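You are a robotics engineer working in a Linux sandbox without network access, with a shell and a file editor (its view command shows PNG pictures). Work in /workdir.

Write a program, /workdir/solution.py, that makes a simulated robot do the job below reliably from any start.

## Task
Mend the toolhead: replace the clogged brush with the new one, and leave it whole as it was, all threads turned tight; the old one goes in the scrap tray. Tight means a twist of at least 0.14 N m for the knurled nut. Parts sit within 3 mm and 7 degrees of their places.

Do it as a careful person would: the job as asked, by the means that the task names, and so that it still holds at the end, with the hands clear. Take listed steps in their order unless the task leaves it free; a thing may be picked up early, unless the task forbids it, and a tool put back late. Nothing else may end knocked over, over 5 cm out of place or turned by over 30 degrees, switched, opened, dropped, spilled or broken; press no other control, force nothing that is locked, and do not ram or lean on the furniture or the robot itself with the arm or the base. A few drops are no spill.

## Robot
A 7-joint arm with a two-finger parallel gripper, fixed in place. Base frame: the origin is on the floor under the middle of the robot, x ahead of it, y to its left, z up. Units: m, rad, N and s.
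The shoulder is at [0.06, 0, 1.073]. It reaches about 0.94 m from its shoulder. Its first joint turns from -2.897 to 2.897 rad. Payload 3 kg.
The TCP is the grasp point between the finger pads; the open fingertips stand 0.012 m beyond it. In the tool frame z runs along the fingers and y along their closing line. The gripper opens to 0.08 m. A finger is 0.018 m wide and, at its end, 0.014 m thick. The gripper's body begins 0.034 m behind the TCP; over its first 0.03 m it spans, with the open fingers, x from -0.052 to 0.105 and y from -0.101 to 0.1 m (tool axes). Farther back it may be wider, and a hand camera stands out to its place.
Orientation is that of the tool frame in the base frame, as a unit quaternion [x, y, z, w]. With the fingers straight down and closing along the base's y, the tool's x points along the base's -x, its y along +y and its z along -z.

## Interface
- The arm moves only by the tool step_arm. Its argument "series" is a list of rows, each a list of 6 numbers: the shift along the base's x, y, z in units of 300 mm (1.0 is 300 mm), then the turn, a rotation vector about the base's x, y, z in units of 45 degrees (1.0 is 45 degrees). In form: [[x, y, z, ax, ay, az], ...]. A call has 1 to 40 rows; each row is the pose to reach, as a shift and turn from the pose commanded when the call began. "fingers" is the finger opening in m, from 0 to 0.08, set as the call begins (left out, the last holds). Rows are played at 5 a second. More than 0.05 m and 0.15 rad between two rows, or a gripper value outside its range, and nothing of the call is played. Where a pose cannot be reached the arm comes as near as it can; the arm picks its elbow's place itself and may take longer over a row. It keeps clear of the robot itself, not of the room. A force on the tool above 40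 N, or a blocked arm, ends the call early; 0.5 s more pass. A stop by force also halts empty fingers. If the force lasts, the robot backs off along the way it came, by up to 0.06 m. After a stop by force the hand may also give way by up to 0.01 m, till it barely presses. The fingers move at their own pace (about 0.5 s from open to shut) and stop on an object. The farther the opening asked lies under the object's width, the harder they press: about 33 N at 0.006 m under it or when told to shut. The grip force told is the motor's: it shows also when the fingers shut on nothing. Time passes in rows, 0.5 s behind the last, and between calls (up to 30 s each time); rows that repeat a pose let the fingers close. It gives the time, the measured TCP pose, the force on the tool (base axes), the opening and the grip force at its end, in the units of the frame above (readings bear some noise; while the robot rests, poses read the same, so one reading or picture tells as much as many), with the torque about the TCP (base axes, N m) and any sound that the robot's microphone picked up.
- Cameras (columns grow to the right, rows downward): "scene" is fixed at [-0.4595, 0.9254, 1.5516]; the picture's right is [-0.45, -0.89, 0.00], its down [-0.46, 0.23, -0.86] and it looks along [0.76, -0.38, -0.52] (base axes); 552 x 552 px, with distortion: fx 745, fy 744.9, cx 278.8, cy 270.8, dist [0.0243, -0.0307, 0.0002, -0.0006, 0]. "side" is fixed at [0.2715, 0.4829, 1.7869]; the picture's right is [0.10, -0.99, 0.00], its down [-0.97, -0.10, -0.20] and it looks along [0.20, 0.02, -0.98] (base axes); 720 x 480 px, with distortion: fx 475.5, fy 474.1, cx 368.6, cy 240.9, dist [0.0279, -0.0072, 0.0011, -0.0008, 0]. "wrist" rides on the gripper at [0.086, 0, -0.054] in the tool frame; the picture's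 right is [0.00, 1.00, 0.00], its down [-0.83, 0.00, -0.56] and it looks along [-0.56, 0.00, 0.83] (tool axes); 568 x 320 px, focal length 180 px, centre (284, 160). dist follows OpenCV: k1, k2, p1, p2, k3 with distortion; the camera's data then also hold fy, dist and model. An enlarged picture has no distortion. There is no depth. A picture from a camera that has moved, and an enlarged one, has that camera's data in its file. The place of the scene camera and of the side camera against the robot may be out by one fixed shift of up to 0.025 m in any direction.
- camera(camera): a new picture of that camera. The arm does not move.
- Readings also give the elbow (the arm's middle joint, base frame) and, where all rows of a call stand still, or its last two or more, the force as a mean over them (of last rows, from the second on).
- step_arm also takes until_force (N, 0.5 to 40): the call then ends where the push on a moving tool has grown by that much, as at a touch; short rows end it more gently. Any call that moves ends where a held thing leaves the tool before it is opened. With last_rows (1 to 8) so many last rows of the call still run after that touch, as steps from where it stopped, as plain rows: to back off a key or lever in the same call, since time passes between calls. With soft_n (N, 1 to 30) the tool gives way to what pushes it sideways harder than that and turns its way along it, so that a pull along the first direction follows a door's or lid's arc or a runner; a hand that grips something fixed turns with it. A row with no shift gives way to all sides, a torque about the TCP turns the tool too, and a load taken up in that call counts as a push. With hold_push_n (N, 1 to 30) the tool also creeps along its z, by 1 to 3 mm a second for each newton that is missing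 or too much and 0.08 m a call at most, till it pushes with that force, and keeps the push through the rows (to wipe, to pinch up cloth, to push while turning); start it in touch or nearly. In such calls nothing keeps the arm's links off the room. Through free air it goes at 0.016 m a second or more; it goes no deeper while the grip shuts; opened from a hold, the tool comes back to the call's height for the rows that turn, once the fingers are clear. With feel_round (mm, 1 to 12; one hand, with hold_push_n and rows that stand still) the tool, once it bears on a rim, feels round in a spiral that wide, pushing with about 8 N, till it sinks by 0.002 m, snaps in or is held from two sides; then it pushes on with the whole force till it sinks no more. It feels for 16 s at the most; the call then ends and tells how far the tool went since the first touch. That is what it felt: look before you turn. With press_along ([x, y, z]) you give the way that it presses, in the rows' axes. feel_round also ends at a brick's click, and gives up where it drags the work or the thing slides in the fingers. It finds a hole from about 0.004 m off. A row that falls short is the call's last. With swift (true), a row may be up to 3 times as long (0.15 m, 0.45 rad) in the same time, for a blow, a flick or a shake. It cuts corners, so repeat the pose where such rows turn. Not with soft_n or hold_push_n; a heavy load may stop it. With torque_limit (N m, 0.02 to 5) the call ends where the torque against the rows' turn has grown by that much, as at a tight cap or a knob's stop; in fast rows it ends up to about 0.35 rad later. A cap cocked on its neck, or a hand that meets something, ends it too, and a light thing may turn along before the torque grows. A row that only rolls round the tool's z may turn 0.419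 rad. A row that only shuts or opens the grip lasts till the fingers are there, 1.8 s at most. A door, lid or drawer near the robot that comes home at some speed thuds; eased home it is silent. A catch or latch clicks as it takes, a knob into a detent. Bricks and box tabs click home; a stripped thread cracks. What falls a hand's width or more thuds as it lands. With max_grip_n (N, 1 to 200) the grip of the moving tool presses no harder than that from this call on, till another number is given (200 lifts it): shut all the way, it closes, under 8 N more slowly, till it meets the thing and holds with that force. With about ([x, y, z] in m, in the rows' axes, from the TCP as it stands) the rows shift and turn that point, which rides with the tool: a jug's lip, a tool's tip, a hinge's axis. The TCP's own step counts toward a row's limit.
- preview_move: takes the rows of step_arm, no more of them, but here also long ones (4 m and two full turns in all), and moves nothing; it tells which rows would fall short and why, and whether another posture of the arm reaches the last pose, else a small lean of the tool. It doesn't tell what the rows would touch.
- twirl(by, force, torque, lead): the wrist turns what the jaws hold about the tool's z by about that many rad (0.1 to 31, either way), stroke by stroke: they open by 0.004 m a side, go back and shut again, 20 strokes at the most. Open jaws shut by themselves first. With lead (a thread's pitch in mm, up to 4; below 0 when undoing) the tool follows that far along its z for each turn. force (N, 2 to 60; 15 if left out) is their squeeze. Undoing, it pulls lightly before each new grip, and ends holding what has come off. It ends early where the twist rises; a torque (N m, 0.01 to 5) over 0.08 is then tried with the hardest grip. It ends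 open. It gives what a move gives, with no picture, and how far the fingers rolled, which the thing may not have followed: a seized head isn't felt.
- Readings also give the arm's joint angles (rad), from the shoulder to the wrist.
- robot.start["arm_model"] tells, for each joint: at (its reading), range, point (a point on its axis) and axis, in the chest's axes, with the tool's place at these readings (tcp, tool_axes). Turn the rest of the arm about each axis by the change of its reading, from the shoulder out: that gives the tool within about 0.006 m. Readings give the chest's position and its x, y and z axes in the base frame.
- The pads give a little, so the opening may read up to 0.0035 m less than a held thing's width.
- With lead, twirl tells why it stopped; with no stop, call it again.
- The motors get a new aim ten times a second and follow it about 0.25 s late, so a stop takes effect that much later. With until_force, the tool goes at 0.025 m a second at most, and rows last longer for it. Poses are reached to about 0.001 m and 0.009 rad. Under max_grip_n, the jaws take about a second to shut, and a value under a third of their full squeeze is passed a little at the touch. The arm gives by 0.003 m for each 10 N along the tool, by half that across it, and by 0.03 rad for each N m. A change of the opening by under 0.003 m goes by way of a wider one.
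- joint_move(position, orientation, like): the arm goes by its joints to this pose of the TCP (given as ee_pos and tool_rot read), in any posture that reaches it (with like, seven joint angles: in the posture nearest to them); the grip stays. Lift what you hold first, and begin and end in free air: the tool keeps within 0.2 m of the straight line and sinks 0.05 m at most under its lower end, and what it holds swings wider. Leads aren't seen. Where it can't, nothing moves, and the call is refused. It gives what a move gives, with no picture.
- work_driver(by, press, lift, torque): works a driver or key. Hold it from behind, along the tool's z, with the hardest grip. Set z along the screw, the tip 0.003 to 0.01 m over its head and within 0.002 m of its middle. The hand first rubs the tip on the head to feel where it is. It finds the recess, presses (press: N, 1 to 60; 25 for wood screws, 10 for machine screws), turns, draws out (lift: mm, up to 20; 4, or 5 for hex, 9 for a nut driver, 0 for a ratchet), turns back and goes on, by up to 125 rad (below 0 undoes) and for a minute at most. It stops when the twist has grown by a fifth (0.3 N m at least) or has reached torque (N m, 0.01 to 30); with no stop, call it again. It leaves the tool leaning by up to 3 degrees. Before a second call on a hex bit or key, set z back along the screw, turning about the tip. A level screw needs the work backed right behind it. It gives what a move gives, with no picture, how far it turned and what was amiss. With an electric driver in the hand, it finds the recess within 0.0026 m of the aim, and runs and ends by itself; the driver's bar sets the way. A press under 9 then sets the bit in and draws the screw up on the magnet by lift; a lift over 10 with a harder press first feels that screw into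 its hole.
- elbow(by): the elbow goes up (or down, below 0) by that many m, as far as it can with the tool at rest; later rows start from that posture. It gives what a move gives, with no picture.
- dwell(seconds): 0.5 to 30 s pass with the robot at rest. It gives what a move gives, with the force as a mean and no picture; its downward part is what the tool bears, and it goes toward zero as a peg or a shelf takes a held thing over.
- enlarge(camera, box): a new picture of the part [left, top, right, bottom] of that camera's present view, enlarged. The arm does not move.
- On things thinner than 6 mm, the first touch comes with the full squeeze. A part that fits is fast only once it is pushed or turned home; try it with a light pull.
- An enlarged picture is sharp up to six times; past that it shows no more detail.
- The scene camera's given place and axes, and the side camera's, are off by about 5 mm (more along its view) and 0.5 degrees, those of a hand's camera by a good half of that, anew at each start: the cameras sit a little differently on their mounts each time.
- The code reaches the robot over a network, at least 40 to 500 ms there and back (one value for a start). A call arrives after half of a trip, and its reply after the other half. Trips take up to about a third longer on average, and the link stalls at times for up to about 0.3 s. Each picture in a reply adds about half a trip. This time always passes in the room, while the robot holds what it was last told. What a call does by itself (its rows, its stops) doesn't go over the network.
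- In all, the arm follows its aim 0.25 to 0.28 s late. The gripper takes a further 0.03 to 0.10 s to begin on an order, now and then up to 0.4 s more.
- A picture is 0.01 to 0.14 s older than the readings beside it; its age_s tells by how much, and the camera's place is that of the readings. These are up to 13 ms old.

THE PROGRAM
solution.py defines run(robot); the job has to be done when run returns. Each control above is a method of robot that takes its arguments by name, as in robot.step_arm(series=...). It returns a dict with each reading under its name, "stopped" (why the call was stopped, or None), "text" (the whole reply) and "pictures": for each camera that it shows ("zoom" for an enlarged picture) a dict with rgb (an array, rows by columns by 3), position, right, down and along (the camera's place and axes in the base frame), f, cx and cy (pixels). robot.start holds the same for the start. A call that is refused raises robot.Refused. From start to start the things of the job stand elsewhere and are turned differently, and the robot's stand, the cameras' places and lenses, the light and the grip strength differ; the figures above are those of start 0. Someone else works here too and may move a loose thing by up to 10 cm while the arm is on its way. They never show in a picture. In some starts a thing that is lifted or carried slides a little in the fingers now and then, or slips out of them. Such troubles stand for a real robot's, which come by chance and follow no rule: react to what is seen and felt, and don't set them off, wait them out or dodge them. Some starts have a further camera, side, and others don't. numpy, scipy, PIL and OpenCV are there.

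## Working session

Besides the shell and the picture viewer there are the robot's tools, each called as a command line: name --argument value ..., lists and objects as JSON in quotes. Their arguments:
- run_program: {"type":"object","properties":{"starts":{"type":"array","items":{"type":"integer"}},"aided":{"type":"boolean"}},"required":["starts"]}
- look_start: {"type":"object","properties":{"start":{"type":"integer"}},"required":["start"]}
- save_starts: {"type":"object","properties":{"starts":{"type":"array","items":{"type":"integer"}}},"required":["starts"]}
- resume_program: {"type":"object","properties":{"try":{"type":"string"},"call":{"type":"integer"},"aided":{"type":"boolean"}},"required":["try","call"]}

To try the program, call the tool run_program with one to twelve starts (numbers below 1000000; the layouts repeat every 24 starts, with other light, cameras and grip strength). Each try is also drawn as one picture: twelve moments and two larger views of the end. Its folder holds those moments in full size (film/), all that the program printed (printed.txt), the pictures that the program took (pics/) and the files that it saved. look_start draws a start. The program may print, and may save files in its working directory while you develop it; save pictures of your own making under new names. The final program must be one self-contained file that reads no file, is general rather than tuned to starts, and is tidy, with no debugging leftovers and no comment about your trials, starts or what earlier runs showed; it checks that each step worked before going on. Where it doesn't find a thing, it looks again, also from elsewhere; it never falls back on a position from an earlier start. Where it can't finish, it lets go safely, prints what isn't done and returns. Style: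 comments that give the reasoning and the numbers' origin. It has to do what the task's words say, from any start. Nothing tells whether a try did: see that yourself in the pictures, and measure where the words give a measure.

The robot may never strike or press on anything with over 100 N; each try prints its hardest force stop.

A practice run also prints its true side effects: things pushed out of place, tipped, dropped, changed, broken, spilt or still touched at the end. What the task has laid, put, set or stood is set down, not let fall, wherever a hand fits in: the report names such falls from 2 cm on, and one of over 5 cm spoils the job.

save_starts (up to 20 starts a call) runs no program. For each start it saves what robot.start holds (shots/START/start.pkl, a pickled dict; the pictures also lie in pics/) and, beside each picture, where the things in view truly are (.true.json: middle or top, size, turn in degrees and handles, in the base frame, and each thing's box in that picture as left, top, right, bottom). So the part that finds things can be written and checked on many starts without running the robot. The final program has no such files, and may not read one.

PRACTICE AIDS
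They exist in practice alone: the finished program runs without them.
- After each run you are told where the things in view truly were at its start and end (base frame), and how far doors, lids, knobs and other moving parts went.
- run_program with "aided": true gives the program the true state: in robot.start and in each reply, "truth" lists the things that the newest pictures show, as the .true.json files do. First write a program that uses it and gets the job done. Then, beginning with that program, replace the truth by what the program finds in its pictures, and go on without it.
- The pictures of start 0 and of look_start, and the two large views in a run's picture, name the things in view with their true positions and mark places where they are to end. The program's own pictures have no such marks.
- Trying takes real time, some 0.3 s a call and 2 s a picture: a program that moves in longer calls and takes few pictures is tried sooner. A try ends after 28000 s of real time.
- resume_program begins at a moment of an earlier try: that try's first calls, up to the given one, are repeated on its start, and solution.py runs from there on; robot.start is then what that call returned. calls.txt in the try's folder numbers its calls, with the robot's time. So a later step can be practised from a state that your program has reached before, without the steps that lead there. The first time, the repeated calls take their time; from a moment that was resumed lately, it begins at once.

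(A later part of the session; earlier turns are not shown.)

View /tmp/v/a.png

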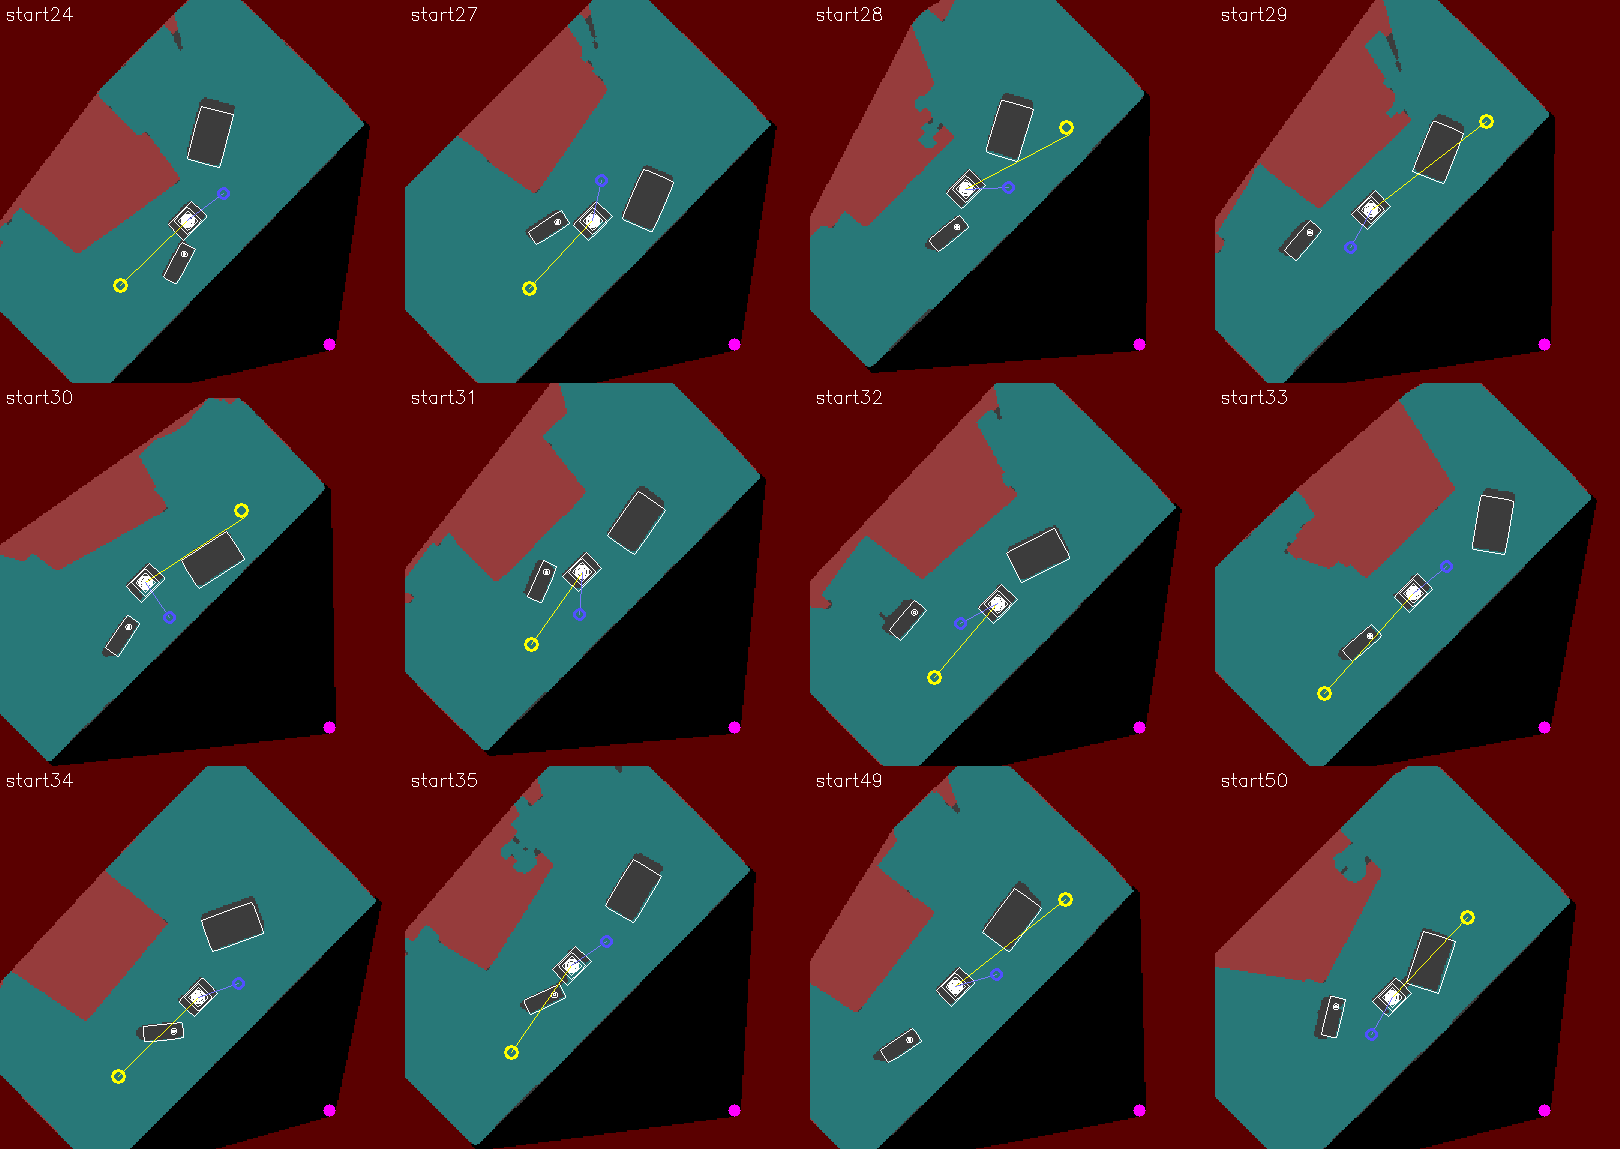

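```bash
cd /workdir && wc -l src/*.py && cat build.sh && cat src/hooks.py
```

```text
   189 src/arm.py
   144 src/hooks.py
   541 src/job.py
   428 src/scene.py
   328 src/shapes.py
   370 src/vision.py
  2000 total
cd /workdir; cat src/vision.py src/shapes.py src/arm.py src/scene.py src/job.py > solution.py
[ "$1" = dev ] && cat src/hooks.py >> solution.py
python -c "import ast;ast.parse(open('solution.py').read())"; wc -l solution.py


# ======================= DEV HOOKS =======================
import pickle, time, traceback, sys, os
np.set_printoptions(precision=4, suppress=True, linewidth=220)
LOG = []; SHEET = []; TRUTH = {}; LAST = {}; STATE = {'step': None, 'count': {}}
NAMES = {'cap':'storage cap','nut':'knurled nut','old brush':'clogged brush','new brush':'new brush','block':'brush block','tray':'scrap tray','dock':'toolhead body','buffer':'rubber buffer','sleeve':'brass sleeve'}
class Spy:
    def __init__(s, robot): s._r = robot; s.start = robot.start; s.Refused = robot.Refused; s.n = 0; s.t = 0; s.drop = None; s.pos = None
    def __getattr__(s, name):
        f = getattr(s._r, name)
        def g(**k):
            if s.drop and name == 'step_arm' and s.pos is not None:
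                hit = [i for i, row in enumerate(k['series']) if s.drop({'ee_pos': s.pos + .3 * np.array(row[:3])})]
                if hit: k['series'] = k['series'][:hit[0] + 1]
            r = f(**k); s.n += 1; s.t = r.get('t', s.t); s.pos = np.array(r['ee_pos']) if 'ee_pos' in r else s.pos
            if name == 'elbow': print('   #%d elbow' % s.n, r.get('elbow'), r.get('joint angles'), r.get('stopped'))
            for t in r.get('truth') or []:
                if 'centre' in t or t['name'] not in TRUTH or 'centre' not in TRUTH[t['name']]: TRUTH[t['name']] = t
            st = r.get('stopped'); extra = {q: r[q] for q in r if q in ('heard', 'fingers rolled', 'strokes') or q.startswith('out of')}
            if st or extra or name in ('twirl', 'dwell'):
                print('   #%d %s p=%s w=%.4f/%s F=%s' % (s.n, name, r.get('ee_pos'), r.get('grip_width', 0), r.get('grip_force'), r.get('mean force', r.get('ft_force'))), (st or '').replace('the force on the tool changed by as much as was asked', 'TOUCH').split('; the commanded')[0][:150], extra or '')
            if s.drop and name == 'step_arm' and s.drop(r):
                s.drop = None; print('   #%d INJECTED DROP at' % s.n, r['ee_pos'])
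                s._r.step_arm(series=[[0] * 6] * 3, fingers=min(r['grip_width'] + .012, .08)); s.n += 1
                r = s._r.step_arm(series=[[0] * 6] * 3, fingers=0); s.n += 1; r['stopped'] = 'the held thing left the tool'
            return r
        return g
_vinit = View.__init__
def _vi(s, picture, opening, error):
    _vinit(s, picture, opening, error); s.src = ({k: picture[k] for k in ('rgb', 'position', 'right', 'down', 'along', 'f', 'cx', 'cy')}, opening); s.no = SPY.n
View.__init__ = _vi
def _draw(view, shape, pose, tag, others=()):
    im = np.clip(view.rgb, 0, 255).astype('u1').copy()
    if pose is not None:
        for p in outline(view, shape, pose, others)[2]: cv2.circle(im, tuple(np.round(p * 16).astype(int)), 8, (255, 255, 0), -1, cv2.LINE_AA, 4)
    cv2.putText(im, '%d %s' % (view.no, tag), (3, 16), 0, .55, (255, 255, 255), 1, cv2.LINE_AA); SHEET.append(im)
def _terr(name, pose):
    t = TRUTH.get(NAMES[name])
    if not t or 'centre' not in t: return ''
    mid = {'dock': .043}.get(name, top_of(SHAPES[name]) / 2)
    return 'err %s tilt %.0f/%s' % (((pose.out([0, 0, mid]) - t['centre']) * 1e3).round(1), np.degrees(np.arccos(np.clip(pose.axis[2], -1, 1))), t.get('tilt'))
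_fh, _rc = fit_held, ring_colour
def fit_held(view, shape, held):
    r = _fh(view, shape, held); LAST['held'] = (view, shape, held, r); return r
def ring_colour(*a):
    r = _rc(*a); LAST.setdefault('rc', []).append(r); return r
def _pk(o):
    if isinstance(o, View): return ('view', o.src[0], o.src[1], o.camera.p, o.camera.R, o.no)
    if isinstance(o, Pose): return ('pose', o.p, o.R)
    if isinstance(o, Piece): return ('piece', o.__dict__)
    if isinstance(o, (list, tuple)): return [_pk(x) for x in o]
    if isinstance(o, dict): return {k: _pk(v) for k, v in o.items()}
    return o
def _wrap(cls, name, after):
    f = getattr(cls, name)
    def g(s, *a, **k):
        r = f(s, *a, **k); after(s, r, *a, **k); return r
    g.__name__ = name; setattr(cls, name, g)
_accept = Scene.accept
def accept(s, parts, views, P, sup):
    name = next(iter(parts)); old = s.places[name]; LAST['rc'] = []; others = s.in_hand() + s.bodies(parts)
    r = _accept(s, parts, views, P, sup)
    print('  #%d %s %s %s sup %.2f %s d=%s' % (SPY.n, 'measure' if len(views) == 1 else 'locate', name, 'ok' if r else 'NO', sup, np.round(LAST['rc'], 2) if LAST['rc'] else '', ((P.p - old.p) * 1e3).round(1)), _terr(name, P))
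    for v in views: _draw(v, s.shape_of(parts), P, '%s %.2f' % (name, sup), others)
    LOG.append(('measure', name, _pk((views, old, P, sup, others, parts)), dict(TRUTH))); return r
Scene.accept = accept
def _a_held(s, r):
    view, shape, held, (P, sup) = LAST['held']
    sw = lambda h: np.arctan2(h.axis[0], -h.axis[2])
    print('  #%d held %s sup %.2f dfoot=%s swing %.3f side %.3f' % (SPY.n, s.name, sup, ((P.p - held.p) * 1e3).round(1), sw(P) - sw(held), P.axis[1]), _terr(s.name, view.tool * P))
    _draw(view, shape, view.tool * P, 'held %s %.2f' % (s.name, sup)); LOG.append(('held', s.name, _pk(LAST['held']), dict(TRUTH)))
_view = Arm.view
def _v(s, points=None):
    v = _view(s, points); LAST['view'] = v; return v
Arm.view = _v
def _a_glance(s, r, view):
    errs = {n: _terr(n, p) for n, p in s.places.items() if n in ('block', 'tray', 'cap', 'nut')}
    off = {n: e for n, e in errs.items() if e and np.abs(np.array(e[5:e.index(']')].split(), float)[:2]).max() > 5}
    if r or off: print('  #%d glance moved=%s' % (SPY.n, r), off)
    LOG.append(('glance', None, _pk((view, s.places, s.in_hand())), dict(TRUTH)))
def _a_floor(s, r, name, views, around, radius, grain):
    print('  #%d on_floor %s r=%.3f' % (SPY.n, name, radius), [(middle_of(SHAPES[name], p).round(3).tolist(), _terr(name, p)) for p in r[:4]])
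    for v in views[-2:]: _draw(v, SHAPES[name], r[0] if r else None, 'floor ' + name)
    LOG.append(('floor', name, _pk((views, s.places, s.lost, around, radius, grain)), dict(TRUTH)))
def _a_posts(s, r, name, views):
    print('  #%d on_posts %s' % (SPY.n, name), [(middle_of(SHAPES[name], p).round(3).tolist(), _terr(name, p)) for p in r[:4]])
    LOG.append(('posts', name, _pk((views, s.places, s.lost)), dict(TRUTH)))
def _a_approach(s, r, *a): print('  #%d at %s yaw %.0f (rel %.0f) tilt %.0f slack %.3f' % (SPY.n, r[:3], np.degrees(r[3]), np.degrees(r[3] - s.arm.bearing(r)), np.degrees(r[4]), s.arm.slack(r)))
def _a_lower(s, r, foot, *a, **k): print('  #%d lowered %s off' % (SPY.n, s.name), (((s.arm.pose * s.held).p - foot) * 1e3).round(1))
def _a_shut(s, r, name, *a): print('  #%d shut %s w %.4f' % (SPY.n, list(s.load), s.arm.opening), s.held.p)
def _a_head(s, r): print('  error', (s.arm.error * 1e3).round(1), {n: (p.p.round(4), _terr(n, p)) for n, p in s.places.items() if n in ('dock', 'tray', 'block', 'new brush')}); LOG.append(('table', None, _pk((s.table.views, s.table.z, s.arm.shoulder, s.places)), dict(TRUTH)))
_best = Scene.best
def best(s, stances, ignore):
    r = _best(s, stances, ignore)
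    if r[1] is not None and r[0] > 1: print('     best cost %.1f' % r[0], r[1])
    return r
Scene.best = best
for _n, _f in (('measure_held', _a_held), ('glance', _a_glance), ('on_floor', _a_floor), ('on_posts', _a_posts), ('approach', _a_approach), ('lower', _a_lower), ('shut', _a_shut), ('measure_toolhead', _a_head)): _wrap(Job, _n, _f)
_next = Job.next_step
def next_step(s):
    step = _next(s)
    label = 'end' if step is None else step.func.__name__ + ' ' + step.args[0] if isinstance(step, partial) else step.__name__ + (' ' + s.name if s.load and step.__name__ in ('park', 'lay_handy') else '')
    print('== %s call %d t %.0f real %.0f cpu %.0f' % (label, SPY.n, SPY.t, time.time() - T0, time.process_time()), 'lost %s' % s.lost if s.lost else '')
    STATE['count'][label] = STATE['count'].get(label, 0) + 1; STATE.setdefault('steps', []).append(label)
    SPY.drop = None
    for lab, nth, cond in PLAN:
        if lab == label and nth == STATE['count'][label]: SPY.drop = partial(cond, s, s.arm.pose.p.copy())
    return step
Job.next_step = next_step
def moved(d):       # drop once the hand has gone that far sideways with its load
    return lambda s, p0, r: bool(s.load) and np.hypot(*(np.array(r['ee_pos']) - p0)[:2]) > d
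def lifted(d):      # drop once the load is that high over where it was gripped
    def f(s, p0, r):
        if not s.load: return False
        return r['ee_pos'][2] - LAST.setdefault(('z', id(f)), s.arm.pose.p[2]) > d
    return f
def at_once(s, p0, r): return bool(s.load)
PLANS = {48: [('park nut', 1, moved(.05))], 51: [('nut_on', 1, moved(.05))], 52: [('rings_on', 1, moved(.05))], 53: [('into_tray', 1, moved(.08))],
         54: [('brush_in', 1, moved(.07))], 55: [('cap_on', 1, moved(.12))], 56: [('park cap', 1, moved(.1))], 57: [('take new brush', 1, lifted(.03))],
         58: [('nut_off', 1, lifted(.03))], 59: [('take buffer', 1, lifted(.075))], 73: [('cap_off', 1, lifted(.11))], 74: [('take old brush', 1, lifted(.075))]}
PLAN = []
_run = run
def run(robot):
    global SPY, T0, PLAN
    SPY = Spy(robot); T0 = time.time()
    out = sys.stdout; sys.stdout = open('log.txt', 'w', buffering=1); last = 'END'
    key = int(os.getcwd().split('start')[-1].split('_')[0]); PLAN = PLANS.get(key, [])
    print('key', key, PLAN and [p[:2] for p in PLAN])
    try: _run(SPY)
    except Exception as e:
        traceback.print_exc(file=sys.stdout); last = 'EXC %r' % e
        try:
            print('FAILED at call', SPY.n); SPY.dwell(seconds=2)
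            for c in ('wrist', 'scene'): SPY.camera(camera=c)
        except Exception: pass
    print('truth', {n: (t.get('centre'), t.get('tilt')) for n, t in TRUTH.items()}); print('real', time.time() - T0)
    sys.stdout.close(); sys.stdout = out
    print(last[:200], '|', ' | '.join(l.strip()[:90] for l in open('log.txt') if l.startswith(('Trouble', 'Stopping', 'Not done', 'The toolhead')))[:700])
    pickle.dump(LOG, open('log.pkl', 'wb'))
    if SHEET:
        SHEET.extend([SHEET[0] * 0] * (-len(SHEET) % 4))
        for j in range(0, len(SHEET), 16):
            cv2.imwrite('sheet%d.jpg' % (j // 16), np.vstack([np.hstack(SHEET[i:i + 4]) for i in range(j, min(j + 16, len(SHEET)), 4)])[:, :, ::-1])
```

```bash
cd /workdir && cat src/vision.py
```

```text
import copy
from contextlib import suppress
from dataclasses import dataclass
from functools import partial

import cv2
import numpy as np
from scipy import ndimage
from scipy.spatial.transform import Rotation as Rot

MM = 0.001
UP = np.array([0.0, 0.0, 1.0])


def heading(yaw):
    return np.array([np.cos(yaw), np.sin(yaw), 0.0])


def turn(axis, angle):
    """Rotation matrix about the x, y or z axis."""
    return Rot.from_euler(axis, angle).as_matrix()


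def wrap(angle):
    return (angle + np.pi) % (2 * np.pi) - np.pi


# ---------------------------------------------------------------------------------------------
# Shapes. A shape is a list of pieces along its own z; sizes are given in mm.
# ---------------------------------------------------------------------------------------------

SQUARE = np.column_stack([np.interp(np.arange(65) / 16, range(5), c) for c in ([1, -1, -1, 1, 1], [1, 1, -1, -1, 1])])
ROUND = np.array([heading(a)[:2] for a in np.linspace(0, 2 * np.pi, 41)])
ALONG = np.linspace(0, 1, 11)[:, None]


class Piece:
    """A box (a, b: half sides) or a cone (a, b: radii at z0 and z1), its axis at (x, y).

    'solid' pieces hide what lies behind them; 'lines' names the edges that show in pictures:
    b(ottom), t(op) and s(ides).
    """

    def __init__(self, kind, a, b, z0, z1, x=0.0, y=0.0, bore=0.0, solid=True, lines="bts"):
        self.kind, self.solid, self.lines = kind, solid, lines
        self.a, self.b, self.z0, self.z1, self.bore = a * MM, b * MM, z0 * MM, z1 * MM, bore * MM
        self.centre = np.array([x * MM, y * MM, 0.0])

    def rim(self, z, radius):
        """A closed chain of points round the piece at height z."""
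        flat = SQUARE * [self.a, self.b] if self.kind == "box" else ROUND * radius
        return np.c_[flat, np.full(len(flat), z)] + self.centre

    def edges(self, eye):
        """Short segments (starts, ends) along the edges, as seen from eye in the shape's frame."""
        foot, top = self.rim(self.z0, self.a), self.rim(self.z1, self.b)
        chains = [chain for key, chain in (("b", foot), ("t", top)) if key in self.lines]
        if "s" in self.lines and self.kind == "box":
            chains += [foot[k] + ALONG * (top[k] - foot[k]) for k in range(0, 64, 16)]
        elif "s" in self.lines:
            # The outline of a cone runs where the line of sight grazes it.
            e = eye - self.centre
            r_eye = self.a + (self.b - self.a) * (e[2] - self.z0) / (self.z1 - self.z0)
            graze = np.arccos(np.clip(r_eye / max(np.hypot(e[0], e[1]), 1e-6), -1, 1))
            for side in (graze, -graze):
                d = heading(np.arctan2(e[1], e[0]) + side)
                low, high = self.a * d + self.z0 * UP, self.b * d + self.z1 * UP
                chains.append(self.centre + low + ALONG * (high - low))
        chains = chains or [np.zeros((1, 3))]
        return np.vstack([c[:-1] for c in chains]), np.vstack([c[1:] for c in chains])

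    def hides(self, points, eye):
        """Which points lie behind this piece. It is shrunk a little, so as not to hide its own edges."""
        skin = 0.25 * MM
        p = points - self.centre
        d = eye - points
        d = np.where(np.abs(d) < 1e-9, 1e-9, d)
        ends = (np.array([self.z0 + skin, self.z1 - skin])[:, None] - p[:, 2]) / d[:, 2]
        enter, leave = np.maximum(ends.min(0), 0), np.minimum(ends.max(0), 1)
        if self.kind == "box":
            for k, half in enumerate((self.a - skin, self.b - skin)):
                ends = (np.array([-half, half])[:, None] - p[:, k]) / d[:, k]
                enter, leave = np.maximum(enter, ends.min(0)), np.minimum(leave, ends.max(0))
            return enter < leave
        nearest = np.minimum(np.maximum(-(p * d)[:, :2].sum(1) / (d * d)[:, :2].sum(1), enter), leave)
        off_axis = [np.linalg.norm((p + d * t[:, None])[:, :2], axis=1) for t in (nearest, enter, leave)]
        radius = self.a + (self.b - self.a) * (p[:, 2] + d[:, 2] * nearest - self.z0) / (self.z1 - self.z0)
        return (enter < leave) & (off_axis[0] < radius - skin) & (np.maximum(*off_axis[1:]) > self.bore + skin)


def box(half_x, half_y, z0, z1, **more):
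    return Piece("box", half_x, half_y, z0, z1, **more)


def cone(r0, r1, z0, z1, **more):
    return Piece("cone", r0, r1, z0, z1, **more)


def rod(r, z0, z1, **more):
    return Piece("cone", r, r, z0, z1, **more)


def circle(r, z, **more):
    return Piece("cone", r, r, z - 1, z, solid=False, lines="t", **more)


def raised(shape, height):
    """The shape, that many mm up its axis."""
    pieces = [copy.copy(piece) for piece in shape]
    for piece in pieces:
        piece.z0, piece.z1 = piece.z0 + height * MM, piece.z1 + height * MM
    return pieces


def rims(shape, pose):
    """Points round the foot and the top of each piece of a shape: one array a piece."""
    return [pose.out(np.vstack([piece.rim(piece.z0, piece.a), piece.rim(piece.z1, piece.b)])) for piece in shape]


class Pose:
    """A frame: its origin p and its axes R (columns)."""

    def __init__(self, p, R=np.eye(3)):
        self.p, self.R = np.array(p, float), np.array(R, float)

    def __mul__(self, other):
        return Pose(self.p + self.R @ other.p, self.R @ other.R)

    def inverse(self):
        return Pose(-self.R.T @ self.p, self.R.T)

    def out(self, points):
        return np.asarray(points) @ self.R.T + self.p

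    def into(self, points):
        return (np.asarray(points) - self.p) @ self.R

    def moved(self, shift):
        return Pose(self.p + shift, self.R)

    def varied(self, change):
        """Shifted by change[:3] and turned by the rotation vector change[3:], in its own axes."""
        return self * Pose(change[:3], cv2.Rodrigues(np.array(change[3:6], float))[0])

    @property
    def axis(self):
        return self.R[:, 2]

    @property
    def yaw(self):
        return np.arctan2(self.R[1, 0], self.R[0, 0])


def standing(x, y, z, yaw=0.0):
    return Pose([x, y, z], turn("z", yaw))


def hidden(points, eye, bodies):
    """Which points the bodies, a list of (shape, pose), hide from the eye."""
    out = np.zeros(len(points), bool)
    for shape, pose in bodies:
        p, e = pose.into(points), pose.into(eye)
        for piece in shape:
            if piece.solid:
                out |= piece.hides(p, e)
    return out


# ---------------------------------------------------------------------------------------------
# Pictures of the wrist camera
# ---------------------------------------------------------------------------------------------

# The camera's nominal place on the tool (columns: right, down, along), from the robot's data.
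MOUNT = Pose([0.086, 0.0, -0.054], np.array([[0, 1, 0], [-0.8269, 0, -0.5623], [-0.5623, 0, 0.8269]]).T)
PALM = 34 * MM      # behind the TCP


def fingers_shape(opening):
    """The fingers and the palm in the tool frame, a little oversize, to blank them out of pictures."""
    half = opening / MM / 2
    shape = [box(16, 104, -70, -33.5)]
    for side in (-1, 1):
        shape.append(box(10.5, 8.5, -12, 13, y=side * (half + 7.5)))
        shape.append(box(12, 14, -40, -8, y=side * (half + 15)))
    return shape


class View:
    """One picture with its camera. 'error' is the mount's error (shift, rotation vector)."""

    def __init__(self, picture, opening, error):
        axes = np.array([picture["right"], picture["down"], picture["along"]], float).T
        self.given = Pose(picture["position"], Rot.from_matrix(axes).as_matrix())
        self.tool = self.given * Pose(MOUNT.p, Rot.from_matrix(MOUNT.R).as_matrix()).inverse()
        self.camera = self.given.varied(error)
        self.hand = (fingers_shape(opening), self.tool)
        self.f = picture["f"]
        self.centre = np.array([picture["cx"], picture["cy"]]) - 0.5   # OpenCV counts from pixel middles
        self.rgb = picture["rgb"].astype(np.float32)
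        self.size = np.array(self.rgb.shape[1::-1])
        # Edges are judged against the picture's own brightness, which differs with the light.
        self.image = cv2.GaussianBlur(self.rgb, (0, 0), 0.7) / max(np.median(self.rgb.max(2)), 40)
        self.fields = {}

    def project(self, points, camera=None):
        q = (camera or self.camera).into(points)
        return q[..., :2] / np.maximum(q[..., 2:], 0.01) * self.f + self.centre

    def scale(self, point):
        """Pixels per m at that point."""
        return self.f / max(self.camera.into(point)[2], 0.02)

    def inside(self, uv, margin=2):
        return ((uv > margin) & (uv < self.size - 1 - margin)).all(-1)

    def sample(self, image, uv):
        uv = uv.astype(np.float32)
        return cv2.remap(image, uv[..., 0], uv[..., 1], cv2.INTER_LINEAR, borderMode=cv2.BORDER_REPLICATE)

    def uncovered(self, bodies):
        """A picture that is 0 where the hand or these bodies are, and 1 elsewhere."""
        mask = np.ones(self.rgb.shape[:2], np.float32)
        for shape, pose in [self.hand, *bodies]:
            for points in rims(shape, pose):
                corners = np.clip(self.project(points), -3000, 3000).round().astype(np.int32)
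                cv2.fillConvexPoly(mask, cv2.convexHull(corners), 0)
        return mask

    def field(self, blur):
        """The edges, smeared by blur pixels. The doubled angle keeps their direction and drops their sign."""
        blur = 1.3 ** np.round(np.log(max(blur, 0.6)) / np.log(1.3))
        if blur not in self.fields:
            gx = cv2.Sobel(self.image, cv2.CV_32F, 1, 0) / 8
            gy = cv2.Sobel(self.image, cv2.CV_32F, 0, 1) / 8
            xx, xy, yy = (gx * gx).sum(2), (gx * gy).sum(2), (gy * gy).sum(2)
            field = np.dstack([xx - yy, 2 * xy]) / (xx + yy + EDGE ** 2)[..., None]
            self.fields[blur] = cv2.GaussianBlur(field, (0, 0), blur) * np.float32(blur)
        return self.fields[blur]

    def meet(self, uv, z):
        """Where the rays through these pixels meet the level z."""
        rays = np.c_[(np.atleast_2d(uv) - self.centre) / self.f, np.ones(len(np.atleast_2d(uv)))] @ self.camera.R.T
        return self.camera.p + rays * ((z - self.camera.p[2]) / rays[:, 2])[:, None]


def segments(shape, pose, eye):
    """Starts and ends of all edge segments of a shape, in the base frame."""
    local = pose.into(eye)
    parts = [piece.edges(local) for piece in shape]
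    return pose.out(np.vstack([p[0] for p in parts])), pose.out(np.vstack([p[1] for p in parts]))


def outline(view, shape, pose, others=()):
    """The edges that should show: (indices, points, pixels, normals in the picture, lengths in pixels)."""
    eye = view.camera.p
    starts, ends = segments(shape, pose, eye)
    points = (starts + ends) / 2
    uv = view.project(points)
    along = view.project(ends) - view.project(starts)
    length = np.linalg.norm(along, axis=1)
    seen = view.inside(uv) & (length > 0.05) & ~hidden(points, eye, [(shape, pose), view.hand, *others])
    k = np.flatnonzero(seen)
    return k, points[k], uv[k], along[k, ::-1] * [1, -1] / length[k, None], length[k]


# A step of this share of the picture's brightness per pixel counts as half an edge; grain is about 0.01.
EDGE = 0.035


def scan(view, shape, poses, shifts, grain, others=()):
    """Tries each pose with each shift, and gives the score of all: how well the outline lies on edges.

    grain is the spacing of the trials (m); the edges are smeared that wide, so none falls between two.
    """
    field = view.field(0.6 * grain * view.scale(poses[0].p))
    scores = np.zeros((len(poses), len(shifts)))
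    for i, pose in enumerate(poses):
        _, points, _, n, length = outline(view, shape, pose, others)
        if len(points) < 10:
            continue
        uv = view.project(points[None] + shifts[:, None])
        match = (view.sample(field, uv) * np.c_[n[:, 0] ** 2 - n[:, 1] ** 2, 2 * n[:, 0] * n[:, 1]]).sum(2)
        scores[i] = (match * view.inside(uv)) @ length / length.sum()
    return scores


def nearest_edges(view, uv, normals, reach):
    """For each outline point the offset (pixels) of the best edge within reach, and its strength (0 to 1)."""
    steps = np.arange(-np.ceil(reach) - 1, np.ceil(reach) + 1.1, 0.5)
    tangents = normals[:, ::-1] * [1, -1]
    line = uv[:, None] + steps[None, :, None] * normals[:, None]
    profile = sum(view.sample(view.image, line + s * tangents[:, None]) for s in (-1.2, 0, 1.2)) / 3
    slope = np.linalg.norm(profile[:, 2:] - profile[:, :-2], axis=2)
    at, mid, before, after = steps[2:-2], slope[:, 1:-1], slope[:, :-2], slope[:, 2:]
    strength = mid ** 2 / (mid ** 2 + EDGE ** 2) * (mid >= before) * (mid > after)
    best = (strength * mid ** 0.25 * np.exp(-(at / reach) ** 2)).argmax(1)
    k = np.arange(len(uv)), best
    vertex = 0.5 * (before[k] - after[k]) / np.minimum(before[k] - 2 * mid[k] + after[k], -1e-9)
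    return at[best] + 0.5 * np.clip(vertex, -0.5, 0.5), strength[k]


def match(view, shape, pose, reach, others=()):
    """Pairs the outline with the picture's edges: (indices, edge pixels, normals, weights)."""
    k, _, uv, normals, length = outline(view, shape, pose, others)
    if len(k) == 0:
        return k, uv, normals, length
    offset, strength = nearest_edges(view, uv, normals, max(reach * view.scale(pose.p), 1.5))
    return k, uv + offset[:, None] * normals, normals, strength * length / 10


def support(views, shape, pose, others=()):
    """The share of the outline that has an edge right under it: within 0.6 mm, as the shapes are no truer."""
    found, whole = 0.0, 1e-9
    for view in views:
        _, _, uv, normals, length = outline(view, shape, pose, others)
        if len(uv):
            scale = view.scale(pose.p)
            offset, strength = nearest_edges(view, uv, normals, max(0.8 * MM * scale, 1.5))
            found += (strength * (np.abs(offset) < max(0.6 * MM * scale, 0.9))) @ length / scale
            whole += length.sum() / scale
    return found / whole


def solve(views, pairs, model, start, prior, spread):
    """Robust least squares: the parameters that lay the outline on its paired edges.

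    model(parameters) gives (shape, pose, mount error or None); spread is how far each may lie from prior.
    """
    def misses(parameters):
        shape, pose, error = model(parameters)
        out = []
        for view, (k, edges, normals, _) in zip(views, pairs):
            camera = view.camera if error is None else view.given.varied(error)
            starts, ends = segments(shape, pose, camera.p)
            out.append(((view.project((starts[k] + ends[k]) / 2, camera) - edges) * normals).sum(1))
        return np.concatenate(out)

    weights = np.concatenate([p[3] for p in pairs])
    x = np.array(start, float)
    slopes = None
    for _ in range(6):
        miss = misses(x)
        if len(miss) == 0:
            break
        if slopes is None:
            slopes = np.column_stack([(misses(x + 0.01 * s) - miss) / 0.01 for s in np.diag(spread)])
        width = max(1.5 * np.median(np.abs(miss)), 0.7)
        w = weights / (1 + (miss / width) ** 2) ** 2
        normal = slopes.T @ (slopes * w[:, None]) + np.eye(len(x))
        x -= spread * np.linalg.solve(normal, slopes.T @ (w * miss) + (x - prior) / spread)
    return x


def refine(views, model, start, spread, others=(), reaches=(2 * MM, 1.2 * MM, 0.7 * MM, 0.5 * MM)):
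    """Draws the model onto the edges, looking less far each round. Gives parameters and support."""
    x, spread = np.array(start, float), np.array(spread, float)
    for reach in reaches:
        shape, pose, error = model(x)
        if error is not None:
            for view in views:
                view.camera = view.given.varied(error)
        pairs = [match(view, shape, pose, reach, others) for view in views]
        x = solve(views, pairs, model, x, np.array(start, float), spread)
    return x, support(views, *model(x)[:2], others)


def grid(half, step):
    """Level shifts out to half, as an array of vectors."""
    line = np.arange(-round(half / step), round(half / step) + 1) * step
    return np.array([[x, y, 0.0] for x in line for y in line])
```

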